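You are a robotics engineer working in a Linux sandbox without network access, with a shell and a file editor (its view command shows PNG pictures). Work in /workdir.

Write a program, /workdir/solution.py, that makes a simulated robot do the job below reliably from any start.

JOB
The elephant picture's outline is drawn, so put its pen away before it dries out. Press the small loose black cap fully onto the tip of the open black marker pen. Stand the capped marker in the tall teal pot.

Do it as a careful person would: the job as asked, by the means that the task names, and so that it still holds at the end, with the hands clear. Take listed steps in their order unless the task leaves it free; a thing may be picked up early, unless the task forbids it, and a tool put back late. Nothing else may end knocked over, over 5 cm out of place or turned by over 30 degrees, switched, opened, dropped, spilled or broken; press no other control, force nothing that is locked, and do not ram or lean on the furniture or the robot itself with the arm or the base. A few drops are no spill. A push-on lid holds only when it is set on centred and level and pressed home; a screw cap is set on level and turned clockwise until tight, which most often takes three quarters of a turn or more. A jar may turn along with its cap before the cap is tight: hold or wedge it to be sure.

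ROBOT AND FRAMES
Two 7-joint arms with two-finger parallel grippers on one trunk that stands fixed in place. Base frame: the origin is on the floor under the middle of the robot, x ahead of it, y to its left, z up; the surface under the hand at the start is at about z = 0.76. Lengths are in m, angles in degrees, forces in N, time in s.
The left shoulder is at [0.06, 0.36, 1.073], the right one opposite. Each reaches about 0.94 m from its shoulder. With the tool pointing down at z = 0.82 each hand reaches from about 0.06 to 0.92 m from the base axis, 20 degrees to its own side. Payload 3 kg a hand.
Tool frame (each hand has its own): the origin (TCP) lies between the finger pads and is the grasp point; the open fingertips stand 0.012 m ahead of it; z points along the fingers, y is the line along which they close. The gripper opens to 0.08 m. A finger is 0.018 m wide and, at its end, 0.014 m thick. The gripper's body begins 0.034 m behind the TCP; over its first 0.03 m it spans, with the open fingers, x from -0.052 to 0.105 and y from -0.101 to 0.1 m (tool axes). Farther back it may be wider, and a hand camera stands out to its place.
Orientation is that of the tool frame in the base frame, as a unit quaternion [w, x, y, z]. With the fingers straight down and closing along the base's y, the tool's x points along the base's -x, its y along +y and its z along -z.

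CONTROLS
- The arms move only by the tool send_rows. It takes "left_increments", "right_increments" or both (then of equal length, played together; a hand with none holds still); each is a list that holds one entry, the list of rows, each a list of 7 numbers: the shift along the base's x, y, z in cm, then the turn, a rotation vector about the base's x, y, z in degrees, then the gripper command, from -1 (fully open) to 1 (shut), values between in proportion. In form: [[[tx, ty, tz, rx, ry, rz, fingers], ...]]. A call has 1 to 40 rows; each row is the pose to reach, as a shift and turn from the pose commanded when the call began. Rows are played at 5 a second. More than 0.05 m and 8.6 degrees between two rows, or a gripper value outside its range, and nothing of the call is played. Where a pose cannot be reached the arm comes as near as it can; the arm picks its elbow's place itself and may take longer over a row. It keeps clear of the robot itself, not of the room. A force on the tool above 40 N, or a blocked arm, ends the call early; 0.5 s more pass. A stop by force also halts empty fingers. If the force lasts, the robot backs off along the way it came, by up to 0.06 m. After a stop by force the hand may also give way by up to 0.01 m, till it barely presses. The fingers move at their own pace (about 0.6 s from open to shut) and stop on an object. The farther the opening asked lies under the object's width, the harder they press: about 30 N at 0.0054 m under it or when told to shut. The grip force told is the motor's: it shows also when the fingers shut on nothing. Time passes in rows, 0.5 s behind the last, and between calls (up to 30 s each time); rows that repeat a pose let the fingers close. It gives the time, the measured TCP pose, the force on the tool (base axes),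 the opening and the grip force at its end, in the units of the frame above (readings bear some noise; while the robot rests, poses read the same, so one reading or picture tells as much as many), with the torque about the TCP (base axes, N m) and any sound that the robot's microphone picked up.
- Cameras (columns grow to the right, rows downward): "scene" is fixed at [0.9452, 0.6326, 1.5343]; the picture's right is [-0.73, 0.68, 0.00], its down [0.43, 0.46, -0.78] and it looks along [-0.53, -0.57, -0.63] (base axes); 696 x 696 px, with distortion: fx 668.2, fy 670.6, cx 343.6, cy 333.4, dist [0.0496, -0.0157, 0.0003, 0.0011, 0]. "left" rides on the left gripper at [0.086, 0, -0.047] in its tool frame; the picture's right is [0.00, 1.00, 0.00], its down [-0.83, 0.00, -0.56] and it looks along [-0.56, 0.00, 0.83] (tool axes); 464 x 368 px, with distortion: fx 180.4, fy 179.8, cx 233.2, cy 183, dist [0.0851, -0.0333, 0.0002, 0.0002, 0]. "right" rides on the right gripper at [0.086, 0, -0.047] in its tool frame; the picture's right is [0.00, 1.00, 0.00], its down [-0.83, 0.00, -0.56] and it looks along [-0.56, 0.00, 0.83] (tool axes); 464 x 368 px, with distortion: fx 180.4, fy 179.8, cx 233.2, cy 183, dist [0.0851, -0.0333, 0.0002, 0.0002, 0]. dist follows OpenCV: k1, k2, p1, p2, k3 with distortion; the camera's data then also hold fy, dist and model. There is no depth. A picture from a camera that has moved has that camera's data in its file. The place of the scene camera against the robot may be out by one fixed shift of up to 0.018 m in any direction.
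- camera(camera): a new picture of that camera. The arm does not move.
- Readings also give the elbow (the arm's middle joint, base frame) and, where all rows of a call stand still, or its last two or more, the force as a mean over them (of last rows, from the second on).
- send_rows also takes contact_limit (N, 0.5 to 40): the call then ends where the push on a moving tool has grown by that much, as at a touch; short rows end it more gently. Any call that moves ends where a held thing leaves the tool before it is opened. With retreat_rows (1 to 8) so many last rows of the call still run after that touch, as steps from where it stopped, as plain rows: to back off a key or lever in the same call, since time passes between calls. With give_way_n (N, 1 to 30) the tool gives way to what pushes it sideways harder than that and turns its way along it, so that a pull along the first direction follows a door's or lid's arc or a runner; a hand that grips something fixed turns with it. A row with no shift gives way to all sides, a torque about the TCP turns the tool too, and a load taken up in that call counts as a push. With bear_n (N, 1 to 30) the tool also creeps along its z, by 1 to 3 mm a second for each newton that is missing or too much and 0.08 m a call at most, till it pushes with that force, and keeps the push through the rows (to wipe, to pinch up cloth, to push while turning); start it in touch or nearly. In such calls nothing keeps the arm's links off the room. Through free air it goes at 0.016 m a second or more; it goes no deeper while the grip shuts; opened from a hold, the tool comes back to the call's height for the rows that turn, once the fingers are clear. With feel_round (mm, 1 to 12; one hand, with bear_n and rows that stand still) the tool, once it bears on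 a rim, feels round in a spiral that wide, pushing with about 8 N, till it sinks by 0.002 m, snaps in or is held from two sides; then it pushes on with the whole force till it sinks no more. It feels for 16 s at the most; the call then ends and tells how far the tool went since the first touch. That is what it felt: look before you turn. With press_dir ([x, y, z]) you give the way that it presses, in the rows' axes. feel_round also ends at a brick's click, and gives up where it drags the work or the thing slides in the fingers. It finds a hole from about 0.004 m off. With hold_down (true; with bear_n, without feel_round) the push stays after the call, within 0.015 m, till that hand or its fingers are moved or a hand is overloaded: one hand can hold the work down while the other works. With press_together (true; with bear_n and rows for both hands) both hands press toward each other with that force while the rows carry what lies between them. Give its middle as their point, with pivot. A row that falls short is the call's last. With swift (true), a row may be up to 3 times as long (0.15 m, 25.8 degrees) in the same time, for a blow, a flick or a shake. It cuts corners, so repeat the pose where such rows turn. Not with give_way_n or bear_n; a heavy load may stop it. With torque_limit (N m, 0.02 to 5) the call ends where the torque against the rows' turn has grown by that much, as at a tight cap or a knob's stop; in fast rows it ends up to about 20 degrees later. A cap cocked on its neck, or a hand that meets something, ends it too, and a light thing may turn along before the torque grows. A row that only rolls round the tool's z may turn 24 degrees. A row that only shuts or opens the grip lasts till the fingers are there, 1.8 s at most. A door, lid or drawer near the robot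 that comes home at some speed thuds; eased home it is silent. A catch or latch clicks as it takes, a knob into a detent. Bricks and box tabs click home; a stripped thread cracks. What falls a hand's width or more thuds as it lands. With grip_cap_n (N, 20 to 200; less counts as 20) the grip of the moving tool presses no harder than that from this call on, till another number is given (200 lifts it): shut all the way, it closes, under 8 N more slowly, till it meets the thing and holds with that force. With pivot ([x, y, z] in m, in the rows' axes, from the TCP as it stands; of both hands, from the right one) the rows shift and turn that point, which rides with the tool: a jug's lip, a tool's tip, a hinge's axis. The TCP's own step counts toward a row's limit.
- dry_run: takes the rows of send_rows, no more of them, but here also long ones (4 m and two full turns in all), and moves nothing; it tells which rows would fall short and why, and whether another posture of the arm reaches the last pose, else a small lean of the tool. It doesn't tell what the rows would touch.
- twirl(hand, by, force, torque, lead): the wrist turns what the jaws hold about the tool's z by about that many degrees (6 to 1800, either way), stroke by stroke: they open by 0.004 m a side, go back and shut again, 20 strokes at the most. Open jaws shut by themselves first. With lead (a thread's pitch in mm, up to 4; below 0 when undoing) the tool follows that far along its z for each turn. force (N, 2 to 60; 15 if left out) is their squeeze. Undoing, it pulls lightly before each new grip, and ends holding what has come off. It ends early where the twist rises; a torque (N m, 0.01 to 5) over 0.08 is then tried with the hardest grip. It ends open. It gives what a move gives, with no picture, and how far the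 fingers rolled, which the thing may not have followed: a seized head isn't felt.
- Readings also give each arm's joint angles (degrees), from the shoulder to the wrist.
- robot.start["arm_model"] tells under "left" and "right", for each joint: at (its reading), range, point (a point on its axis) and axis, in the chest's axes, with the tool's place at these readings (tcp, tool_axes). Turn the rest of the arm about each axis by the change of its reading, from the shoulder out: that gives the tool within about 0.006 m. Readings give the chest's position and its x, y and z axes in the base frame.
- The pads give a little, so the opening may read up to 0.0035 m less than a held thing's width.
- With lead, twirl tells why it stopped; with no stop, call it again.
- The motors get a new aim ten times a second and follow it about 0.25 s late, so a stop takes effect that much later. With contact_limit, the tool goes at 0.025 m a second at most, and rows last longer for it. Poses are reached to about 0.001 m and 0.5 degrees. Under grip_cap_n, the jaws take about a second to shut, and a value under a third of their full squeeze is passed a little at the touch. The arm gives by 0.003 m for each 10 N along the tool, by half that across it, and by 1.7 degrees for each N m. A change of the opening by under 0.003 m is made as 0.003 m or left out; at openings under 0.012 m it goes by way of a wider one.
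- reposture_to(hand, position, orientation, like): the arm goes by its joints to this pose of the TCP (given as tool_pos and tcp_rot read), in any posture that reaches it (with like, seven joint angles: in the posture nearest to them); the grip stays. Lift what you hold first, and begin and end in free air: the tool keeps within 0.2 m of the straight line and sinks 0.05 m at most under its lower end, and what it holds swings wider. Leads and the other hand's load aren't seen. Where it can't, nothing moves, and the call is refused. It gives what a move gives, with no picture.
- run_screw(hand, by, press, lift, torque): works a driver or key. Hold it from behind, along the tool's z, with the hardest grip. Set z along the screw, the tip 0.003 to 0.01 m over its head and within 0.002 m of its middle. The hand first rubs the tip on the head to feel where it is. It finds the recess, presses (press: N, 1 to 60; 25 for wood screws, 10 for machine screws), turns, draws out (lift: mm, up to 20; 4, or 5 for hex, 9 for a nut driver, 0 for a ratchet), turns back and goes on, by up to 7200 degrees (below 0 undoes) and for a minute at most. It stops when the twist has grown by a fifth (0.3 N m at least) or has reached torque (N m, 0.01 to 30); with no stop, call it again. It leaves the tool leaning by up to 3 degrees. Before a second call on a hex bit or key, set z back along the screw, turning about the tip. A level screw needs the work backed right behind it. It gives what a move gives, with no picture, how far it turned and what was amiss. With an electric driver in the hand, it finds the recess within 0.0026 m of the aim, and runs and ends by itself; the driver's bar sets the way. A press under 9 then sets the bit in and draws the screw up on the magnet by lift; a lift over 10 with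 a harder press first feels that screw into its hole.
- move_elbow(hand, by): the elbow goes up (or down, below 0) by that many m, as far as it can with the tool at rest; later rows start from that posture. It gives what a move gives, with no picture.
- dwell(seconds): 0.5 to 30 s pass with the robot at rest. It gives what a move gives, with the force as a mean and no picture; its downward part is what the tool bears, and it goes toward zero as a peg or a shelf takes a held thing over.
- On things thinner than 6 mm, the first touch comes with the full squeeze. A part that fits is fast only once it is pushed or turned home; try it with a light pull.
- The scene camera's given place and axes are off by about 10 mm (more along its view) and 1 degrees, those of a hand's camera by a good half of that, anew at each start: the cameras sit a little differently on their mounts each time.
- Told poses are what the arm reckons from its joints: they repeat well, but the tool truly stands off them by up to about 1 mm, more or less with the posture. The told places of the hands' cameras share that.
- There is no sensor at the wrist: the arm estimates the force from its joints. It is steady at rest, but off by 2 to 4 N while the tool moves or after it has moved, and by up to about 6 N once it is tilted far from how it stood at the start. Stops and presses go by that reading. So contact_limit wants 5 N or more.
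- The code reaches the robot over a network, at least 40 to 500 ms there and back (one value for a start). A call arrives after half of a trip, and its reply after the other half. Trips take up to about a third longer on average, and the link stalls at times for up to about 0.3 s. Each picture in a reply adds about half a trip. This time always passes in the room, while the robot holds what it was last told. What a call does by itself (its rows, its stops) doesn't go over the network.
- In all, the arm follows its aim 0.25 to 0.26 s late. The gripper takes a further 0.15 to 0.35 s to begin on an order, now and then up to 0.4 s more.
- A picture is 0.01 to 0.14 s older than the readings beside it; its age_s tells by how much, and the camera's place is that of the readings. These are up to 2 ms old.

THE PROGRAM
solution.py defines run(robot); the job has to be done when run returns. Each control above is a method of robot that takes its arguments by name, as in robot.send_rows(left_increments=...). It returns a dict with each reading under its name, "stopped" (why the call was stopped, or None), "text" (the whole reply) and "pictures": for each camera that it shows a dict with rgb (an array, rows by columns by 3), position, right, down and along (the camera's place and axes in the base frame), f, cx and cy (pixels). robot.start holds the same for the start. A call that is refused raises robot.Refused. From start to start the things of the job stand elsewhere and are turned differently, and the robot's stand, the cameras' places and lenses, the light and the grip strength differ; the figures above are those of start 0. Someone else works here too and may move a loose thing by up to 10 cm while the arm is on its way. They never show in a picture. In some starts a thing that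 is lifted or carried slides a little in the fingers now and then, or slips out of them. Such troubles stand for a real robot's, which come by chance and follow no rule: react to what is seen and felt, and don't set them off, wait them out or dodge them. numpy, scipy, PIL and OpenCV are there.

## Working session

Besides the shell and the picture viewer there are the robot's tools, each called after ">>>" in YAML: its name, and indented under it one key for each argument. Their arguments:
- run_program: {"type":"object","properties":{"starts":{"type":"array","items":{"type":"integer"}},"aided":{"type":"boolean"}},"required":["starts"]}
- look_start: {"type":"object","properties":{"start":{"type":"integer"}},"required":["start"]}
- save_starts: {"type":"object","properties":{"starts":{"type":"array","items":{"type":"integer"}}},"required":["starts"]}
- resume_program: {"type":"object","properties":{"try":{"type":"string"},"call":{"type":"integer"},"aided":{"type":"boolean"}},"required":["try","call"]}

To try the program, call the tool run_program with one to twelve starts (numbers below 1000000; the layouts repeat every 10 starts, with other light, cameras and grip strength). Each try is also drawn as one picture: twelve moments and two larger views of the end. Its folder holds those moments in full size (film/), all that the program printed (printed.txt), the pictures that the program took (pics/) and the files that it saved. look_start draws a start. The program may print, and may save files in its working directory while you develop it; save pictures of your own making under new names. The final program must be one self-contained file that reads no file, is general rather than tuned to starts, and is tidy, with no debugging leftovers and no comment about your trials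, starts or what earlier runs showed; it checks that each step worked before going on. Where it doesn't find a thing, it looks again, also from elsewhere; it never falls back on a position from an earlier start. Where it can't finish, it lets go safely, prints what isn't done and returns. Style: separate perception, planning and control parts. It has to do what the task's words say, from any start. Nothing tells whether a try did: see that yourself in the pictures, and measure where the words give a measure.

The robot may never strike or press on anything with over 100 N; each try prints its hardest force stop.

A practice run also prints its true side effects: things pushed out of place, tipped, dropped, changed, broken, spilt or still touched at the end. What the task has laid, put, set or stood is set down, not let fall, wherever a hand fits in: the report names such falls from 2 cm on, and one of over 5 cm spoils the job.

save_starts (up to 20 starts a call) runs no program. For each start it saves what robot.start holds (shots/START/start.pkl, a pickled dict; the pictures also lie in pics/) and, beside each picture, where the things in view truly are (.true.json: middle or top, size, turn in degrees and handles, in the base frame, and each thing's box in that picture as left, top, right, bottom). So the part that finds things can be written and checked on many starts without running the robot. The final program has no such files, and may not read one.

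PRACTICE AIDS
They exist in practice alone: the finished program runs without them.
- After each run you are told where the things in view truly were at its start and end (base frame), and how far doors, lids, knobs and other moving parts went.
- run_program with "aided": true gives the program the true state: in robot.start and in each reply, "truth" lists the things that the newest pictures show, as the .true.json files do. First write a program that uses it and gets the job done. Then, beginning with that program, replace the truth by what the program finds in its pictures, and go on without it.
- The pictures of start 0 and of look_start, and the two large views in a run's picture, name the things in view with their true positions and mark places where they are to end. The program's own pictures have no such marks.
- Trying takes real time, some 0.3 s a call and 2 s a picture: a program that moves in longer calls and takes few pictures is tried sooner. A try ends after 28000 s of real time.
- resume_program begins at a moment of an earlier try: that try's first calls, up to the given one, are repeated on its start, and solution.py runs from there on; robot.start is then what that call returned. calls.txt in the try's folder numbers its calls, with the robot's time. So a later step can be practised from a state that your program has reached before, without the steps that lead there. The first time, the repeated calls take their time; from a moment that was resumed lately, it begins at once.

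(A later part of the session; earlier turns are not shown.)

```bash
cd /workdir; cat src/d_plan.py src/e_ctrl.py
```

```text
# ======================================================================== planning

SHOULDERS = {"left": np.array([0.06, 0.36, 1.073]), "right": np.array([0.06, -0.36, 1.073])}
MID_TWIST = {"left": -45.0, "right": 45.0}      # middle of the last joint's range
STRETCH = (0.24, 0.712)                         # least and most, from shoulder to wrist
FINGERTIP = 12.2 * MM                           # ahead of the TCP
TRAVEL = TABLE + 0.16                           # TCP height that clears the pot
HOME_DEPTH = 33.5 * MM                          # of the pen's tip in the closed cap
PEN_GRIP = -22 * MM                             # stations of the TCP for the join
CAP_GRIP = -9 * MM
CAP_IN_HAND = Rod(CAP, -CAP_GRIP * TOOL_Z, TOOL_Z)


def taker(shape):
    """The hand that brings a rod to the join."""
    return CAP_HAND if shape is CAP else PEN_HAND


def marker_of(part):
    """The capped marker to which a pen or a cap in its place belongs."""
    if part.shape is CAP:
        return Rod(MARKER, part.point(CAP.front - HOME_DEPTH + PEN.front), -part.axis)
    return Rod(MARKER, part.centre, part.axis)


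def other(hand):
    return "left" if hand == "right" else "right"


def outward(hand, point):
    return unit(at_height(point - SHOULDERS[hand], 0))


def tool_down(point, x):
    return Pose(np.array(point, float), frame(-UP, x))


def tilt_and_yaw(pose):
    tilt = swing(-UP, pose.R[:, 2])
    return tilt, azimuth_of(turn(-tilt) @ pose.R[:, 0])


def twist_of(hand, pose):
    """The tool's turn from where its x points back to the shoulder, within the joint's range."""
    twist = tilt_and_yaw(pose)[1] - azimuth_of(-outward(hand, pose.p))
    return (twist - MID_TWIST[hand] + 180) % 360 - 180 + MID_TWIST[hand]


def stretch(hand, pose):
    """Distance from the shoulder to the wrist."""
    z = pose.R[:, 2]
    flange = pose.p - 0.21 * z - SHOULDERS[hand]
    along = flange @ z
    return np.hypot(along, length(flange - along * z) - 0.088)


def reachable(hand, pose):
    near_trunk = pose.p[0] < 0.25
    twisted = abs(twist_of(hand, pose) - MID_TWIST[hand]) > 152
    return STRETCH[0] < stretch(hand, pose) < STRETCH[1] and not near_trunk and not twisted


def path(hand, start, goal, count):
    """Poses along a straight line that turn the way round which the wrist allows."""
    (tilt, yaw), (goal_tilt, _) = tilt_and_yaw(start), tilt_and_yaw(goal)
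    sweep = (twist_of(hand, goal) - twist_of(hand, start)
             + azimuth_of(outward(hand, goal.p)) - azimuth_of(outward(hand, start.p)))
    return [Pose(start.p + t * (goal.p - start.p),
                 turn(tilt + t * (goal_tilt - tilt)) @ frame(-UP, heading(yaw + t * sweep)))
            for t in np.linspace(0, 1, count + 1)[1:]]


def rows_needed(hand, start, goal, step):
    poses = [start] + path(hand, start, goal, 24)
    angle = max(length(rotvec_of(b.R @ a.R.T)) for a, b in zip(poses, poses[1:])) * 24
    return max(1, int(np.ceil(length(goal.p - start.p) / step)), int(np.ceil(angle / 7.5)))


def overhang(hold):
    """How much farther a held rod reaches past the fingers than TRAVEL allows for."""
    if hold is None:
        return 0.0
    return max(hold.ends[:, 2].max() - 0.035, 0)


def rest_pose(hand, hold, pot):
    """Where a hand waits on its own side; with a load, low and not over the pot."""
    side = 1 if hand == "left" else -1
    if hold is None:
        return tool_down([0.52, 0.42 * side, TABLE + 0.26], -TOOL_X)
    poses = [tool_down([x, 0.35 * side, TRAVEL + overhang(hold)], -TOOL_X) for x in (0.54, 0.68)]
    return max(poses, key=lambda pose: min(pot_gap(pose, pot), 0.1))


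def lookouts():
    """Hands and poses from which, one after another, the whole table is seen."""
    spots = [(0.42, 0.2), (0.50, -0.18), (0.66, -0.1), (0.62, 0.25), (0.62, -0.42),
             (0.36, -0.12), (0.38, -0.45), (0.45, 0.48), (0.72, 0.1)]
    return [("left" if y > 0 else "right", tool_down([x, y, TABLE + 0.29], -TOOL_X))
            for x, y in spots]


def viewpoints(hand, point, height):
    """Poses from which the hand's camera sees a point obliquely, each from another side."""
    poses = []
    for side in (-35, 35, 0, -80, 80):
        back = turn(side * UP) @ -outward(hand, point)
        pose = tool_down(at_height(point + 0.025 * back, height), back)
        now = stretch(hand, pose)
        shift = np.clip(now, STRETCH[0] + 0.03, STRETCH[1] - 0.012) - now
        pose = pose.shifted(shift * outward(hand, pose.p))
        if abs(shift) < 0.12 and reachable(hand, pose):
            poses.append(pose)
    return poses


def distance_to_pot(points, pot):
    """Least level distance of any of the points from the pot's middle."""
    return 1.0 if pot is None else np.linalg.norm((points - pot)[..., :2], axis=-1).min()


def pot_gap(pose, pot):
    """Level distance between the pot's wall and the body of a hand that points down."""
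    if pot is None:
        return 1.0
    x, y, _ = pose.inverse().apply(at_height(pot, pose.p[2]))
    palm = np.hypot(max(abs(x) - 0.04, 0), max(abs(y) - 0.105, 0))
    camera = np.hypot(max(abs(x - 0.027) - 0.08, 0), max(abs(y) - 0.025, 0))
    return min(palm, camera) - POT_RADIUS


def patch(pose, xs, ys):
    """Table points under a tool, on a grid given in mm along its level x and y."""
    x = unit(at_height(pose.R[:, 0], 0))
    grid = np.array(list(product(xs, ys))) * MM
    return at_height(pose.p, TABLE) + grid[:, :1] * x + grid[:, 1:] * np.cross(UP, x)


def failures_near(hand, pose, failed):
    """How often the hand has had no luck at about this pose."""
    return sum(hand == who and length((pose.p - old.p)[:2]) < 0.05
               and np.trace(pose.R.T @ old.R) > 2.85 for who, old in failed)


def ready_to_join(hand, hold):
    """Whether a rod is held so that the two hands can meet without touching."""
    grip = -hold.centre @ hold.axis
    if hold.shape is CAP:
        aligned = min(angle_between(hold.axis, way) for way in (TOOL_Z, TOOL_X)) < 18
        return hand == CAP_HAND and aligned and -19 * MM < grip < -3 * MM
    front = hold.point(PEN.front)
    camera = np.array([[0.105, 0, -0.034], [0.105, 0, -0.064]])
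    overhang = np.max((camera - front) @ hold.axis)
    aligned = angle_between(hold.axis, TOOL_X) < 14
    return hand == PEN_HAND and aligned and overhang < 22 * MM and grip > -40 * MM


def grasp_poses(rod):
    """Ways to take a rod off the table, as (tool pose, cost)."""
    if rod.upright:
        point = max(rod.ends, key=lambda end: end[2]) - (CAP.front + CAP_GRIP) * UP
        for yaw, lean in product(range(0, 360, 15), (0, -15, -25)):
            axes = frame(-UP, heading(yaw)) @ turn(lean * TOOL_Y)
            on_clip = 0 if rod.clip is None else abs(axes[:, 1] @ rod.clip)
            yield Pose(point, axes), abs(lean) / 50 + 0.3 * on_clip
        return
    stations = [CAP_GRIP, 0] if rod.shape is CAP else np.array([-22, -27, -8, 4, 16, 38, -45]) * MM
    for station, sign, lean in product(stations, (1, -1), (0, 12, -15)):
        axes = frame(-UP, sign * rod.axis) @ turn(-lean * TOOL_Y)
        drop = FINGERTIP * np.cos(np.radians(lean)) + 8 * MM * abs(np.sin(np.radians(lean)))
        point = at_height(rod.point(station), rod.centre[2] - max(rod.shape.radii) + drop)
        yield Pose(point, axes), abs(lean) / 50 + abs(station) + 0.03 * (sign < 0)


def grasp_options(rod, pot):
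    """The ways to take a rod that are within reach and clear of the pot, as (hand, pose, cost)."""
    options = []
    for (pose, cost), hand in product(grasp_poses(rod), HANDS):
        gap = 1.0 if pose.p[2] > POT_RIM + 0.02 else pot_gap(pose, pot)
        if reachable(hand, pose) and gap > 8 * MM:
            options.append((hand, pose, cost + 10 * max(0.03 - gap, 0)))
    return options


def plan_grasp(rod, views, pot, failed, tolerance):
    """The best hand and pose to take a rod with: fit for the join if there is room for that."""
    options = grasp_options(rod, pot)
    if not options:
        return None
    sides = np.r_[np.arange(-40, -9, 4), np.arange(12, 41, 4)]
    crowding = clutter(views, np.array([patch(pose, range(-10, 11, 5), sides)
                                        for _, pose, _ in options]), rod)
    costs = []
    for (hand, pose, cost), crowd in zip(options, crowding):
        hold = rod.moved(pose.inverse())
        final = ready_to_join(hand, hold) and pose.R[2, 2] < -0.99 and crowd < tolerance
        own_hand = CAP_HAND if rod.upright else taker(rod.shape)
        costs.append(cost + 2 * crowd - 2 * final + 0.8 * (hand != own_hand)
                     + 0.7 * failures_near(hand, pose, failed) ** 2
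                     + abs(twist_of(hand, pose) - 0.5 * MID_TWIST[hand]) / 2000)
    return options[int(np.argmin(costs))][:2]


def follow(pose, old, new):
    """The pose moved along the table as the rod was."""
    yaw = 0 if new.upright else azimuth_of(new.axis) - azimuth_of(old.axis)
    rotation = turn(yaw * UP)
    point = new.centre + rotation @ (pose.p - old.centre)
    return Pose(at_height(point, pose.p[2]), rotation @ pose.R)


def holding_pose(hold, rod, tool_side, world_side):
    """The tool pose that brings a held rod to a place, with a tool direction toward one side."""
    axes = frame(rod.axis, world_side) @ frame(hold.axis, tool_side).T
    return Pose(rod.centre - axes @ hold.centre, axes)


def set_down_at(hand, hold, tool, spot):
    """The pose that puts a held rod on a spot, so that its own hand can take it well, and the rod.

    What points along the fingers and cannot stand is leant over until it sinks onto its side.
    """
    shape = hold.shape
    if shape is CAP and hold.axis[2] > 0.7:
        rod = Rod(shape, at_height(spot, resting_height(shape, True)), -UP)
        return holding_pose(hold, rod, TOOL_X, tool.R[:, 0]), rod
    rod = Rod(shape, at_height(spot, resting_height(shape, False)), -outward(taker(shape), spot))
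    if not hold.upright:
        return holding_pose(hold, rod, TOOL_Z, -UP), rod
    sideways = turn(-2 * MID_TWIST[hand] * UP) @ -outward(hand, spot)
    axes = frame(-UP, sideways) @ turn((40 if shape is CAP else 65) * TOOL_Y)
    slope = axes @ hold.axis
    centre = rod.centre + abs(slope[2] * shape.stations[0]) * UP
    return Pose(centre - axes @ hold.centre, axes), Rod(shape, rod.centre, unit(at_height(slope, 0)))


def plan_set_down(hand, hold, tool, views, pots, failed):
    """A pose that puts a held rod on a clear spot, and the rod as it will then be."""
    options = []
    for spot in level_grid([0.58, 0.0], 0.36, 0.02, TABLE).reshape(-1, 3):
        if not 0.48 < spot[0] < 0.78:
            continue
        pose, rod = set_down_at(hand, hold, tool, spot)
        next_pose = tool_down(rod.point(PEN_GRIP - 0.025), rod.axis)
        if rod.upright:
            next_pose = tool_down(rod.centre, -outward(CAP_HAND, spot))
        if (reachable(hand, pose) and reachable(taker(rod.shape), next_pose)
                and all(pot_gap(*pair) > 0.03 for pair in product((pose, next_pose), pots))):
            options.append((pose, rod))
    if not options:
        return None
    now, half = hold.moved(tool), 40 if hold.shape is CAP else 85
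    patches = np.array([patch(tool_down(rod.centre, -TOOL_X if rod.upright else rod.axis),
                              range(-half, half + 1, 5), range(-50, 51, 5)) for _, rod in options])
    costs = [length((rod.centre - now.centre)[:2]) + 0.5 * failures_near(hand, pose, failed)
             for pose, rod in options]
    return options[int(np.argmin(8 * clutter(views, patches, now) + costs))]


def plan_pot_place(pot, rod, views):
    """A clear place for the pot that leaves room for a hand round a rod that lies beside it."""
    along_rod = np.linspace(*rod.ends, 8)
    least = min(distance_to_pot(along_rod, pot), 0.06)
    places = [place for place in level_grid(pot, 0.2, 0.02, POT_RIM).reshape(-1, 3)
              if min(pot[0] - MM, 0.42) < place[0] < 0.7 and abs(place[1]) < max(abs(pot[1]), 0.36)
              and distance_to_pot(rod.centre, place) > 0.17
              and distance_to_pot(along_rod, np.linspace(pot, place, 8)[1:, None]) > least]
    if not places:
        return None
    grid = range(-40, 41, 5)
    patches = np.array([np.concatenate([patch(tool_down(point, TOOL_X), grid, grid)
                                        for point in (place, (pot + place) / 2)]) for place in places])
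    crowding = clutter(views, patches, rod, Rod(POT, pot, UP))
    return places[int(np.argmin(4 * crowding + np.linalg.norm(places - pot, axis=1)))]


def plan_pot_grip(pot, goal):
    """The hand and the pose that pinch the pot's wall and can carry it to the goal."""
    options = []
    for hand, yaw, side in product(HANDS, range(0, 360, 30), (-1, 1)):
        pose = tool_down(pot - 8 * MM * UP, heading(yaw))
        pose = pose.shifted(side * (POT_RADIUS - MM) * pose.R[:, 1])
        if reachable(hand, pose) and reachable(hand, pose.shifted(goal - pot)):
            options.append((stretch(hand, pose) + abs(twist_of(hand, pose)) / 200, hand, pose))
    return min(options, key=lambda option: option[0])[1:] if options else None


@dataclass
class Meeting:
    """Where the pen's tip is held for the join, and how the pen points."""
    tip: np.ndarray
    axis: np.ndarray

    @property
    def below(self):
        return frame(self.axis, -UP)[:, 0]

    @property
    def beside(self):
        return np.cross(self.below, self.axis)

    def pen_pose(self, hold):
        rod = Rod(hold.shape, self.tip - PEN.front * self.axis, self.axis)
        return holding_pose(hold, rod, TOOL_Z, self.below)

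    def cap_pose(self, hold, pen, depth):
        """The pose that holds the cap on the pen's axis, with the tip this deep in it."""
        rod = Rod(CAP, pen.point(PEN.front - depth + CAP.front), -pen.axis)
        return holding_pose(hold, rod, TOOL_Y, -self.below)


def plan_meetings(pen, cap, pot):
    """Meetings for these holds, best first: within easy reach, the pot neither below nor in view."""
    spots = ((0.58, -0.05), (0.60, -0.16), (0.62, 0.04), (0.66, -0.07), (0.54, -0.24))
    meetings = [Meeting(np.array([x, y, TABLE + 0.2]), heading(azimuth, 50))
                for azimuth in (135, 115, 155) for x, y in spots]

    def cost(rank):
        meeting = meetings[rank]
        pen_pose = meeting.pen_pose(pen)
        cap_pose = meeting.cap_pose(cap, pen.moved(pen_pose), HOME_DEPTH)
        strain = max(stretch(PEN_HAND, pen_pose), stretch(CAP_HAND, cap_pose)) - STRETCH[1]
        sight = unit(meeting.below + 0.25 * meeting.beside - 0.12 * meeting.axis)
        background = meeting.tip + np.outer(np.linspace(0.1, 0.2, 5), sight / -sight[2])
        approach = meeting.tip + np.outer(np.linspace(0, 0.12, 5), meeting.axis)
        return (0.03 * rank + 30 * max(strain + 0.04, 0)
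                + 30 * max(0.09 - distance_to_pot(background, pot), 0)
                + 5 * max(0.17 - distance_to_pot(approach, pot), 0))

    return [meetings[rank] for rank in sorted(range(len(meetings)), key=cost)]


def pot_pose(hold, pot, height):
    """The pose that holds the marker upright over the pot's middle, its rear end at this height."""
    rod = Rod(MARKER, at_height(pot, height - MARKER.stations[0]), UP)
    return holding_pose(hold, rod, TOOL_X, turn(-40 * UP) @ -outward(CAP_HAND, pot))


# ========================================================================= control

class Setback(Exception):
    """A step went wrong; the job can go on from how things are now."""


class GiveUp(Exception):
    """The job cannot be finished."""


class Body:
    """The two arms, what their hands hold, and the cameras."""

    def __init__(self, robot):
        self.robot, self.reading = robot, robot.start
        self.aim = {hand: self.pose(hand) for hand in HANDS}
        self.gap = {hand: self.opening(hand) for hand in HANDS}
        self.held = dict.fromkeys(HANDS)        # rods in their tools' frames
        self.dropped = []                       # rods where they were last held
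        self.sounds = []                        # the reports of what was heard
        pictures = robot.start["pictures"]
        self.cameras = {hand: HandCamera(pictures[hand], self.pose(hand)) for hand in HANDS}
        self.first_views = {hand: self.cameras[hand].view(pictures[hand], self.opening(hand))
                            for hand in HANDS}

    def pose(self, hand):
        w, x, y, z = self.reading[hand + "_tcp_rot"]
        return Pose(np.array(self.reading[hand + "_tool_pos"], float),
                    Rotation.from_quat([x, y, z, w]).as_matrix())

    def opening(self, hand):
        return self.reading[hand + "_opening"]

    def force(self, hand):
        return np.array(self.reading[hand + "_ft_force"], float)

    def heard(self, sound):
        return any(sound in report for report in self.sounds)

    def load(self, hand):
        """The held rod in the base frame."""
        return self.held[hand].moved(self.pose(hand))

    def look(self, name):
        picture = self.robot.camera(camera=name)["pictures"][name]
        if name == "scene":
            return View(picture, told_pose(picture))
        return self.cameras[name].view(picture, self.opening(name))

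    def _play(self, paths, options):
        """One call of rows; returns why it stopped, or None."""
        rows = {}
        for hand, poses in paths.items():
            start, fingers = self.aim[hand], float(np.clip(1 - self.gap[hand] / 0.04, -1, 1))
            rows[hand + "_increments"] = [[
                (100 * (pose.p - start.p)).tolist() + rotvec_of(pose.R @ start.R.T).tolist()
                + [fingers] for pose in poses]]
        try:
            self.reading = self.robot.send_rows(**rows, **options)
        except self.robot.Refused as refusal:
            raise Setback(f"a move was refused ({refusal})") from refusal
        self.sounds += [line for line in self.reading["text"].splitlines() if "heard" in line]
        stopped = self.reading["stopped"]
        astray = stopped or "bear_n" in options or "out of reach" in self.reading["text"]
        for hand, poses in paths.items():
            self.aim[hand] = self.pose(hand) if astray else poses[-1]
        self._check_loads()
        return stopped

    def _check_loads(self):
        lost = [hand for hand in HANDS if self.held[hand] and self.opening(hand) < 5 * MM]
        for hand in lost:
            self.dropped.append(self.load(hand))
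            self.held[hand] = None
        if lost:
            raise Setback(f"the {self.dropped[-1].shape.name} slipped out of the fingers")

    def run(self, goals, step=0.035, rest=0, **options):
        """Move hands together on straight lines; returns why they stopped early, or None."""
        count = max(rows_needed(hand, self.aim[hand], goal, step) for hand, goal in goals.items())
        paths = {hand: path(hand, self.aim[hand], goal, count) + [goal] * rest
                 for hand, goal in goals.items()}
        for first in range(0, count + rest, 40):
            stopped = self._play({h: poses[first:first + 40] for h, poses in paths.items()}, options)
            if stopped:
                return stopped
        return None

    def move(self, hand, goal, step=0.035, rest=0):
        """Move through free air, and check that the hand got there."""
        stopped = self.run({hand: goal}, step, rest)
        if not stopped and length(self.pose(hand).p - goal.p) > 5 * MM:
            stopped = self.run({hand: goal}, step, rest=3)
        if stopped or length(self.pose(hand).p - goal.p) > 8 * MM:
            self.aim[hand] = self.pose(hand)
            raise Setback(f"the {hand} hand did not get where it should ({stopped or 'out of reach'})")

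    def touch(self, hand, goal, step=5 * MM, limit=6):
        """Move slowly; returns whether the hand met something on the way."""
        return self.run({hand: goal}, step, contact_limit=limit) is not None

    def rise(self, hand, height):
        if self.aim[hand].p[2] < height - 5 * MM:
            self.run({hand: self.aim[hand].at_height(height)}, step=0.025)

    def travel(self, hand, goal, height=TRAVEL):
        """Up to a safe height, across, and down to the goal."""
        height += overhang(self.held[hand])
        self.rise(hand, height)
        if goal.p[2] < height - 5 * MM:
            self.move(hand, goal.at_height(height))
        self.move(hand, goal)

    def fingers(self, hand, gap):
        self.gap[hand] = gap
        self.run({hand: self.aim[hand]}, rest=2)

    def grip(self, hand, hold, widths):
        """Shut the fingers; returns whether they stopped on something of the right width."""
        self.fingers(hand, 0)
        if widths[0] < self.opening(hand) < widths[1]:
            self.held[hand] = hold
        return self.held[hand] is not None

    def release(self, hand, gap):
        self.held[hand] = None
        self.fingers(hand, gap)
```

```bash
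cd /workdir; cat src/f_job.py; cat src/z_dev.py
```

```text
# ========================================================================= the job

WIDTHS = {PEN: (7 * MM, 10.6 * MM), MARKER: (7 * MM, 14.5 * MM), CAP: (9.5 * MM, 14.5 * MM)}
MOST_STEPS, MOST_SETBACKS = 45, 14


class Job:
    def __init__(self, robot):
        self.body = Body(robot)
        self.views = []                                 # of the table, the newest last
        self.leads = {PEN: [], CAP: [], MARKER: []}     # places worth a close look
        self.moves = dict.fromkeys(self.leads, 0)       # how often each was laid elsewhere
        self.failed = []                                # hands and poses that led to a setback
        self.attempt = None                             # the hand and pose being tried
        self.pot = None                                 # the middle of its rim
        self.pot_home = None                            # where it belongs, while it is moved aside
        self.meetings_tried = self.setbacks = 0
        self.capped = self.potted = False

    def note(self, setback):
        print(f"Trying again: {setback}.")
        self.setbacks += 1
        if self.attempt:
            self.failed.append(self.attempt)
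            self.attempt = None
        if self.setbacks > MOST_SETBACKS:
            raise GiveUp("too many steps went wrong")

    # ------------------------------------------------------------------ looking

    def look(self, hand):
        view = self.body.look(hand)
        self.views = self.views[-11:] + [view]
        return view

    def make_room(self, hand):
        """Send the other hand to its own side."""
        body, idle = self.body, other(hand)
        goal = rest_pose(idle, body.held[idle], self.pot)
        if length(body.aim[idle].p - goal.p) > 0.02:
            body.travel(idle, goal)

    def look_out(self, hand, pose):
        """A view from a pose; wherever it shows the pot, that is noted."""
        self.make_room(hand)
        if not self.body.held[hand]:
            self.body.gap[hand] = 0.08
        self.body.travel(hand, pose)
        view = self.look(hand)
        score, point = find_pot(view, *(WHOLE_TABLE if self.pot is None else (self.pot, 0.15)))
        if score > POT_SCORE:
            self.pot = point
        return view

    def survey(self):
        """Look over the table, find where the hands' cameras sit, and note what is where."""
        body = self.body
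        goals = dict(lookouts()[:2])
        body.gap = dict.fromkeys(HANDS, 0.08)
        body.run(goals)
        self.views = list(body.first_views.values())
        for hand in HANDS:
            views = [body.first_views[hand], self.look(hand)]
            if body.cameras[hand].calibrate(views) < 0.55:
                views.append(self.look_out(hand, goals[hand].at_height(TRAVEL)))
                if body.cameras[hand].calibrate(views) < 0.35:
                    raise GiveUp(f"the {hand} camera does not show its fingers")
        for shape in (PEN, CAP):
            self.leads[shape] = ranked_places(self.views, shape)
        sightings = [find_pot(view, *WHOLE_TABLE) for view in self.views + [body.look("scene")]]
        self.pot = next((point for score, point in sightings if score > POT_SCORE), None)

    def safe_height(self, *points):
        """TCP height for crossing between these points: higher where the pot is near."""
        line = np.linspace(points[0], points[-1], 12)
        if self.pot is not None and distance_to_pot(line, self.pot) > 0.2:
            return TABLE + 0.12
        return TRAVEL

    def inspect(self, shape, point):
        """Look closely at a place, from several sides if need be; returns the rod there, or None."""
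        height = TRAVEL + 0.02 if shape is MARKER else self.safe_height(point)
        hand = max((taker(shape), other(taker(shape))),
                   key=lambda hand: min(len(viewpoints(hand, point, height)), 3))
        views, glimpsed = [], False
        for pose in viewpoints(hand, point, height):
            try:
                views.append(self.look_out(hand, pose))
            except Setback as setback:
                self.note(setback)
                continue
            found = find_rods(views[-1], shape, point, 0.18)
            rod, glimpsed = confirm_rod(views, found), glimpsed or bool(found)
            may_be_hidden = distance_to_pot(point, self.pot) < 0.15
            if rod or (len(views) > 1 and not glimpsed and not may_be_hidden):
                return rod
        return None

    def find(self, shape):
        """The rod on the table: first where it is thought to be, then from all lookouts."""
        visited = []
        for lookout in [None] + lookouts():
            if lookout:
                self.leads[shape] = ranked_places([self.look_out(*lookout)], shape)
            fresh = [point for point in self.leads[shape]
                     if all(length((point - old)[:2]) > 0.05 for old in visited)]
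            for point in fresh[:2]:
                visited += [point] if lookout else []
                rod = self.inspect(shape, point)
                if rod:
                    self.leads[shape] = [rod.centre]
                    return rod
        raise GiveUp(f"the {shape.name} is nowhere to be seen")

    # ------------------------------------------------------- taking and putting

    def hover(self, rod):
        """Plan a grasp and check it from above; returns the hand, its pose and the rod."""
        body, certainty = self.body, 0.0
        for _ in range(3):
            tolerance = 0.03 + 0.15 * self.moves[rod.shape]
            plan = plan_grasp(rod, self.views, self.pot, self.failed, tolerance)
            if plan is None:
                raise GiveUp(f"the {rod.shape.name} lies where no hand can take it")
            hand, pose = plan
            self.empty(hand)
            self.make_room(hand)
            self.attempt = plan
            body.gap[hand] = 0.036 if rod.upright else 0.024
            body.travel(hand, pose.shifted(0.055 * UP), self.safe_height(body.aim[hand].p, pose.p))
            view = self.look(hand)
            quality, seen = fit_on_table(view, rod)
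            if quality < 0.35 or length(seen.middle - rod.middle) > 15 * MM:
                raise Setback(f"the {rod.shape.name} is no longer where it was")
            lead, agrees = abs(front_lead(view, seen)), seen.axis @ rod.axis > 0
            if agrees or lead < certainty:
                seen = seen if agrees else seen.reversed()
                return hand, follow(pose, rod, seen), seen
            rod, certainty = seen, lead
        raise Setback(f"it is not clear which way the {rod.shape.name} points")

    def pick(self, hand, pose, rod):
        """Go down round a rod, check that it is still there, take it and lift it."""
        body = self.body
        body.move(hand, pose.shifted(0.045 * UP))
        if body.touch(hand, pose.shifted((0 if rod.upright else 5 * MM) * UP)):
            raise Setback(f"the fingers met something above the {rod.shape.name}")
        seen, (share,) = fit_rod([self.look(hand)], rod, on_table)
        if share < 0.35 or length(seen.middle - rod.middle) > 8 * MM:
            raise Setback(f"the {rod.shape.name} is no longer where it was")
        if rod.upright:
            pose, rod = follow(pose, rod, seen), seen
            body.move(hand, pose)
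        elif body.touch(hand, pose.shifted(-4 * MM * UP), step=1.5 * MM, limit=5):
            body.move(hand, body.aim[hand].shifted(0.8 * MM * UP))
        else:
            body.move(hand, pose)
        hold = rod.moved(body.pose(hand).inverse())
        hold = Rod(hold.shape, hold.centre * [1, 0, 1], unit(hold.axis * [1, 0, 1]))
        if not body.grip(hand, hold, WIDTHS[rod.shape]):
            body.release(hand, 0.024)
            raise Setback(f"the fingers did not close on the {rod.shape.name}")
        self.attempt = None
        body.rise(hand, self.safe_height(pose.p))
        if rod.shape is CAP and not rod.upright and mouth_lead(body.look(hand), body.load(hand)) < -0.4:
            body.held[hand] = hold.reversed()

    def empty(self, hand):
        """Set what the hand holds on a clear spot of the table."""
        body = self.body
        hold = body.held[hand]
        if hold is None:
            return
        pots = (self.pot, self.pot_home)
        plan = plan_set_down(hand, hold, body.pose(hand), self.views, pots, self.failed)
        if plan is None:
            raise GiveUp(f"there is no clear spot for the {hold.shape.name}")
        pose, rod = plan
        self.make_room(hand)
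        self.attempt = hand, pose
        body.travel(hand, pose.shifted(0.03 * UP), self.safe_height(body.aim[hand].p, pose.p))
        if not body.touch(hand, pose.shifted(5 * MM * UP)):
            body.touch(hand, pose.shifted(-6 * MM * UP), step=1.5 * MM, limit=5)
        body.release(hand, 0.036 if hold.upright else 0.022)
        self.attempt = None
        self.leads[hold.shape] = [rod.centre]
        self.moves[hold.shape] += 1
        body.rise(hand, self.safe_height(pose.p))

    def fetch(self, shape):
        """Take a rod off the table; if the pot is in the hand's way, move that aside first."""
        rod = self.find(shape)
        if not grasp_options(rod, self.pot) and grasp_options(rod, None):
            place = plan_pot_place(self.pot, rod, self.views)
            if place is None:
                raise GiveUp(f"the {shape.name} lies too close to the pot")
            self.pot_home = self.pot
            self.carry_pot(place)
            rod = self.find(shape)
        self.pick(*self.hover(rod))

    # ------------------------------------------------------------------ joining

    def meet(self):
        """Bring the held pen to a meeting, with the other hand standing off on its axis."""
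        body = self.body
        pen, cap = body.held[PEN_HAND], body.held[CAP_HAND] or CAP_IN_HAND
        meetings = plan_meetings(pen, cap, self.pot)
        meeting = meetings[self.meetings_tried % len(meetings)]
        self.meetings_tried += 1
        pen_pose = meeting.pen_pose(pen)
        self.make_room(CAP_HAND)
        body.travel(CAP_HAND, meeting.cap_pose(cap, pen.moved(pen_pose), -0.09))
        body.move(PEN_HAND, pen_pose)
        return meeting

    def gauge(self, meeting):
        """Hold the cap beside the pen and measure both holds with both cameras."""
        body = self.body
        aside = 18 * MM * (meeting.beside + meeting.below)
        for depth in (-0.03, 0.024):
            pose = meeting.cap_pose(body.held[CAP_HAND], body.load(PEN_HAND), depth)
            body.move(CAP_HAND, pose.shifted(aside), step=0.02, rest=1)
        views = {hand: body.look(hand) for hand in HANDS}
        shares = []
        for hand, first in ((PEN_HAND, -6 * MM), (CAP_HAND, 6 * MM)):
            hold, share = fit_held(list(views.values()), views[hand].tool, body.held[hand], (first, 1))
            shares.append(share)
            if share > 0.4:
                body.held[hand] = hold
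        body.move(CAP_HAND, body.aim[CAP_HAND].shifted(0.04 * meeting.axis), step=0.02)
        if min(shares) <= 0.4 and self.meetings_tried % 3:
            raise Setback("the cameras do not show pen and cap clearly")
        if not all(ready_to_join(hand, body.held[hand]) for hand in HANDS):
            raise Setback("pen or cap has shifted too far in the fingers")

    def depth(self):
        """How deep the pen's tip is in the cap."""
        pen = self.body.load(PEN_HAND)
        return (pen.front - self.body.load(CAP_HAND).front) @ pen.axis

    def slide_on(self, meeting):
        """Slide the cap over the tip and up to its bead, feeling for the way where it catches."""
        body = self.body
        pen, cap = body.load(PEN_HAND), body.held[CAP_HAND]
        body.move(CAP_HAND, meeting.cap_pose(cap, pen, -6 * MM), step=0.01)
        body.sounds.clear()
        body.touch(CAP_HAND, meeting.cap_pose(cap, pen, HOME_DEPTH - 3 * MM), 3 * MM)
        for width in (3, 4, None):
            if body.heard("snap") or self.depth() > HOME_DEPTH - 7 * MM:
                return
            if width:
                body.run({CAP_HAND: body.aim[CAP_HAND]}, rest=9, bear_n=8, feel_round=width,
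                         press_dir=(-pen.axis).tolist())
        if self.depth() < 6 * MM and self.meetings_tried > 1:
            body.held[CAP_HAND] = cap.reversed()
        raise Setback("the cap caught on the pen's tip")

    def press(self):
        """Push in small steps until the cap snaps home."""
        body = self.body
        axis = body.load(PEN_HAND).axis
        for _ in range(24):
            if (body.heard("snap") or body.force(CAP_HAND) @ axis > 34
                    or self.depth() > HOME_DEPTH + 6 * MM):
                break
            body.run({CAP_HAND: body.aim[CAP_HAND].shifted(-2 * MM * axis)}, rest=1)

    def relax(self):
        """Take the strain out of the two arms, without pulling."""
        body = self.body
        strain = sum(sign * (body.pose(hand).p - body.aim[hand].p)
                     for hand, sign in ((CAP_HAND, 1), (PEN_HAND, -1)))
        body.run({CAP_HAND: body.aim[CAP_HAND].shifted(0.6 * strain)}, step=4 * MM, rest=1)

    def part(self):
        """Draw the cap's hand back along the pen, if the two hands are close."""
        body = self.body
        if length(body.pose(CAP_HAND).p - body.pose(PEN_HAND).p) < 0.17:
            axis = body.pose(PEN_HAND).R[:, 0]
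            if body.held[PEN_HAND]:
                axis = body.load(PEN_HAND).axis
            body.run({CAP_HAND: body.aim[CAP_HAND].shifted(0.09 * axis)}, step=0.012)

    def join(self):
        """Press the held cap onto the held pen; one hand is left holding the capped marker."""
        body = self.body
        meeting = self.meet()
        self.gauge(meeting)
        pen, cap = body.held[PEN_HAND], body.held[CAP_HAND]
        try:
            self.slide_on(meeting)
            self.press()
            self.relax()
        finally:
            self.capped = body.heard("snap")
            for hand, hold in ((PEN_HAND, pen), (CAP_HAND, cap)):
                if self.capped and body.held[hand]:
                    body.held[hand] = marker_of(hold)
        if not self.capped:
            raise Setback("the cap did not snap home")
        if cap.upright:
            self.pass_on()
        else:
            body.release(CAP_HAND, 0.022)

    def hand_over(self):
        """Take the capped marker, which the pen's hand holds, by its cap with the other hand."""
        body = self.body
        body.gap[CAP_HAND] = 0.024
        meeting = self.meet()
        body.move(CAP_HAND, meeting.cap_pose(CAP_IN_HAND, body.load(PEN_HAND), -0.02), step=0.02)
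        views = {hand: body.look(hand) for hand in HANDS}
        hold, share = fit_held(list(views.values()), views[PEN_HAND].tool, body.held[PEN_HAND],
                               (-6 * MM, 1))
        if share < 0.4:
            raise Setback("the cameras do not show the marker clearly")
        body.held[PEN_HAND] = hold
        if not ready_to_join(PEN_HAND, hold):
            raise Setback("the marker has shifted too far in the fingers")
        marker = body.load(PEN_HAND)
        body.move(CAP_HAND, meeting.cap_pose(CAP_IN_HAND, marker, 0), step=0.01)
        if body.touch(CAP_HAND, meeting.cap_pose(CAP_IN_HAND, marker, HOME_DEPTH)):
            raise Setback("the fingers met the marker's end")
        if not body.grip(CAP_HAND, marker_of(CAP_IN_HAND), WIDTHS[CAP]):
            body.release(CAP_HAND, 0.024)
            raise Setback("the fingers did not close on the marker's cap")
        self.pass_on()

    def pass_on(self):
        """Leave the capped marker to the hand that holds its cap."""
        body = self.body
        tool = body.aim[PEN_HAND]
        body.release(PEN_HAND, 0.04)
        body.move(PEN_HAND, tool.shifted(tool.R @ [-0.02, 0, -0.05]), step=0.02)

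    # ------------------------------------------------------------------ the pot

    def measure_marker(self):
        """Hold the marker upright and measure how it hangs from the fingers."""
        body = self.body
        self.make_room(CAP_HAND)
        hold = body.held[CAP_HAND]
        body.travel(CAP_HAND, pot_pose(hold, body.aim[CAP_HAND].p, POT_RIM + 0.035))
        view = body.look(CAP_HAND)
        seen, share = fit_held([view], view.tool, hold, (-1, 44 * MM))
        if share > 0.45:
            # Seen so nearly end on, the marker shows its lean well but not its length.
            body.held[CAP_HAND] = Rod(MARKER, seen.point((hold.centre - seen.centre) @ seen.axis),
                                      seen.axis)

    def locate_pot(self):
        """Find the pot's rim from close by: where it is thought to be, then from all lookouts."""
        body = self.body
        for lookout in [None] + lookouts():
            if lookout:
                self.pot = None
                self.look_out(*lookout)
            if self.pot is not None:
                self.make_room(CAP_HAND)
                pose = pot_pose(body.held[CAP_HAND], self.pot, POT_RIM + 0.04)
                body.travel(CAP_HAND, pose.shifted(-0.04 * pose.R[:, 0]))
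                score, point = find_pot(self.look(CAP_HAND), self.pot, 0.2)
                if score > POT_SCORE:
                    self.pot = point
                    return
        raise GiveUp("the teal pot is nowhere to be seen")

    def check_pot(self, hand):
        score, point = find_pot(self.look(hand), self.pot, 0.15)
        moved = length(point - self.pot) > 12 * MM
        if score > POT_SCORE:
            self.pot = point
        if moved or score < POT_SCORE:
            raise Setback("the pot is no longer where it was")

    def carry_pot(self, goal):
        """Take the empty pot by its wall and carry it, just off the table, to a place."""
        body, start = self.body, self.pot
        plan = plan_pot_grip(start, goal)
        if plan is None:
            raise GiveUp("no hand can move the pot")
        hand, pose = plan
        self.empty(hand)
        self.make_room(hand)
        body.gap[hand] = 0.036
        body.travel(hand, pose.shifted(0.08 * UP))
        self.check_pot(hand)
        pose = pose.shifted(self.pot - start)
        body.move(hand, pose.shifted(0.035 * UP))
        if body.touch(hand, pose):
            raise Setback("the fingers met the pot's rim")
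        there = pose.shifted(goal - self.pot)
        try:
            body.fingers(hand, 0)
            body.move(hand, pose.shifted(8 * MM * UP), step=4 * MM)
            body.touch(hand, there.shifted(8 * MM * UP), limit=8)
            body.touch(hand, body.aim[hand].at_height(pose.p[2]), step=2 * MM)
        finally:
            self.pot = self.pot + at_height(body.pose(hand).p - pose.p, 0)
            body.fingers(hand, 0.036)
            body.rise(hand, pose.p[2] + 0.08)
        self.check_pot(hand)

    def put_pot_back(self):
        if self.pot_home is not None and length(self.pot - self.pot_home) > 15 * MM:
            self.carry_pot(self.pot_home)
            if length(self.pot - self.pot_home) > 15 * MM:
                raise Setback("the pot is not back in its place")
        self.pot_home = None

    def stand_in_pot(self):
        """Lower the marker onto the pot's floor, lean it toward the wall and let go."""
        body = self.body
        self.measure_marker()
        self.locate_pot()
        hold = body.held[CAP_HAND]
        body.move(CAP_HAND, pot_pose(hold, self.pot, POT_RIM + 0.02), step=0.02)
        self.check_pot(CAP_HAND)
        if body.touch(CAP_HAND, pot_pose(hold, self.pot, TABLE + 0.03)):
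            raise Setback("the marker met something above the pot's floor")
        self.check_pot(CAP_HAND)
        if not body.touch(CAP_HAND, pot_pose(hold, self.pot, TABLE - 0.01), 2 * MM, 5):
            raise Setback("the marker did not reach the pot's floor")
        foot, tool = body.load(CAP_HAND).point(MARKER.stations[0]), body.aim[CAP_HAND]
        lean = turn(14 * unit(at_height(tool.R[:, 1], 0)))
        body.move(CAP_HAND, Pose(foot + lean @ (tool.p - foot) + MM * UP, lean @ tool.R), 8 * MM)
        body.release(CAP_HAND, 0.04)
        body.dropped.append(hold.moved(tool))
        body.rise(CAP_HAND, POT_RIM + 0.09)

    def check_marker(self):
        """Look into the pot from several sides; returns whether the marker stands in it."""
        sightings = 0
        for pose in viewpoints(CAP_HAND, self.pot, POT_RIM + 0.09):
            sightings += in_pot_score(self.look_out(CAP_HAND, pose), self.pot) > 0.55
            if sightings == 2:
                return True
        return False

    # ------------------------------------------------------------ the whole job

    def next_step(self):
        """Do what comes next, going by what the hands hold."""
        body = self.body
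        self.put_pot_back()
        if self.capped and body.held[CAP_HAND] and body.held[CAP_HAND].upright:
            body.dropped.clear()
            self.stand_in_pot()
            return
        self.part()
        while body.dropped:
            rod = body.dropped[-1]
            self.leads[MARKER if self.capped else rod.shape] = [rod.centre]
            near_pot = distance_to_pot(rod.centre, self.pot) < 0.1
            self.potted = self.capped and near_pot and not body.held[PEN_HAND] and self.check_marker()
            body.dropped.remove(rod)
            if self.potted:
                return
        for hand in HANDS:
            if body.held[hand] and not ready_to_join(hand, body.held[hand]):
                self.empty(hand)
        if not body.held[PEN_HAND]:
            self.fetch(MARKER if self.capped else PEN)
        elif self.capped:
            self.hand_over()
        elif not body.held[CAP_HAND]:
            self.fetch(CAP)
        else:
            self.join()

    def do(self):
        self.survey()
        for _ in range(MOST_STEPS):
            try:
                self.next_step()
            except Setback as setback:
                self.note(setback)
            if self.potted:
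                return
        raise GiveUp("the steps did not lead to the end")

    def let_go(self, hand):
        """Put down what the hand holds: on a clear spot, or else straight below."""
        body = self.body
        try:
            self.empty(hand)
        except (Setback, GiveUp):
            if body.held[hand]:
                body.touch(hand, body.aim[hand].at_height(TABLE + FINGERTIP))
                body.release(hand, 0.036)

    def clear(self, hand):
        self.body.travel(hand, rest_pose(hand, self.body.held[hand], self.pot))

    def withdraw(self):
        """Put down whatever is still held, and take the hands clear."""
        steps = [self.part, self.put_pot_back]
        steps += [partial(step, hand) for hand in HANDS for step in (self.let_go, self.clear)]
        for step in steps:
            try:
                step()
            except (Setback, GiveUp) as trouble:
                print(f"While taking the hands clear: {trouble}.")


def run(robot):
    job = Job(robot)
    try:
        job.do()
        print("Done: the capped marker stands in the teal pot.")
    except (GiveUp, Setback) as trouble:
        left = "the marker is not in the pot" if job.capped else "the marker is not capped or put away"
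        print(f"Not done: {left}, because {trouble}.")
    job.withdraw()


# ---- development wrapper (not in the final file)
import pickle, traceback
np.set_printoptions(precision=1, suppress=True, linewidth=200)
_LOG = []; _TXT = open('dev.txt', 'w')
def _p(*a): print(*a, file=_TXT, flush=True)
def _h(r): return r and f"{r.shape.name} {r.centre*1000} ax {np.degrees(r.axis)}"
def _wrap(cls, name, after=None):
    f = getattr(cls, name)
    def g(self, *a, **k):
        b = self.body
        _p(f"[{b.reading['t']}] > {name}", *[x.name if isinstance(x, Shape) else (x*1000 if isinstance(x, np.ndarray) else x) for x in a if isinstance(x, (str, Shape, np.ndarray))])
        try: r = f(self, *a, **k)
        except Exception as e:
            _p(f"[{b.reading['t']}] ! {name}: {e}"); raise
        if after: _p(f"[{b.reading['t']}] < {name}", after(self, r))
        return r
    setattr(cls, name, g)
def _st(s, r):
    b = s.body; ax = b.load(PEN_HAND).axis
    return f"{r} depth {s.depth()*1000:.1f} F {b.force('left')@ax:.1f} {b.force('right')@ax:.1f} grip {b.reading['left_grasp_force']} {b.reading['right_grasp_force']}"
_wrap(Job, 'survey', lambda s, r: (s.pot, {k.name: np.array(v)*1000 for k, v in s.leads.items()}, [(c.mount.p-c.told_mount.p)*1000 for c in s.body.cameras.values()]).__repr__().replace('\n', '').replace('array', '').replace('  ', ''))
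_wrap(Job, 'inspect', lambda s, r: _h(r))
_wrap(Job, 'pick', lambda s, r: [(_h(s.body.held[h]), s.body.opening(h)) for h in HANDS if s.body.held[h]])
_wrap(Job, 'gauge', lambda s, r: [_h(s.body.held[h]) for h in HANDS])
_wrap(Job, 'slide_on', _st); _wrap(Job, 'press', _st); _wrap(Job, 'relax', _st)
_wrap(Job, 'measure_marker', lambda s, r: _h(s.body.held['left']))
_wrap(Job, 'locate_pot', lambda s, r: s.pot*1000)
_wrap(Job, 'carry_pot', lambda s, r: s.pot*1000)
for _n in ('meet', 'stand_in_pot', 'pass_on', 'hand_over'): _wrap(Job, _n)
_wrap(Job, 'hover', lambda s, r: (r[0], _h(r[2]), 'yaw', round(azimuth_of(r[1].R[:, 0]))))
_wrap(Job, 'check_marker', lambda s, r: r)
_ip = in_pot_score
def in_pot_score(view, pot):
    r = _ip(view, pot); _p('   in_pot', round(r, 2)); return r
import os; _p(os.getcwd())
_fh = fit_held
def fit_held(views, tool, hold, span):
    r = _fh(views, tool, hold, span); _p('   fit_held', _h(hold), '->', _h(r[0]), round(r[1], 2))
    _LOG.append(dict(kind='held', n=[v.n for v in views], tool=(tool.p, tool.R), hold=(hold.shape.name, hold.centre, hold.axis), span=span, out=(r[0].centre, r[0].axis))); return r
_look = Body.look
def _l(self, name):
    class R:
        def camera(_, camera):
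            o = rob.camera(camera=camera); _.o = o; return o
    rob = self.robot; self.robot = r = R()
    try: v = _look(self, name)
    finally: self.robot = rob
    v.n = len(_LOG)
    _LOG.append(dict(kind='pic', cam=name, t=self.reading['t'], pic=r.o['pictures'][name], truth=r.o.get('truth'), camera=(v.camera.p, v.camera.R), tool=v.tool and (v.tool.p, v.tool.R), opening=v.opening, who=[f.name for f in traceback.extract_stack()[-9:-1] if f.name not in ('g', '<listcomp>')]))
    return v
Body.look = _l
_pl = Body._play
def _play2(self, paths, options):
    try: return _pl(self, paths, options)
    finally:
        o = self.reading; x = [l[:110] for l in o['text'].split('\n') if 'heard' in l or 'out of reach' in l]
        if any(f.name == 'press' for f in traceback.extract_stack()) and self.held['right']: _p('   push', round(float(self.force('left') @ self.load('right').axis), 1), round(float(self.force('right') @ self.load('right').axis), 1))
        if o['stopped'] or x or 'bear_n' in options: _p('   call', o['t'], list(paths), options.keys(), (o['stopped'] or '')[:90], x, [self.pose(h).p*1000 for h in paths])
Body._play = _play2
_run = run
def run(robot):
    try: _run(robot)
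    finally: pickle.dump(_LOG, open('log.pkl', 'wb'))
_note = Job.note
def _n2(self, s): _p('   NOTE', s); return _note(self, s)
Job.note = _n2
```

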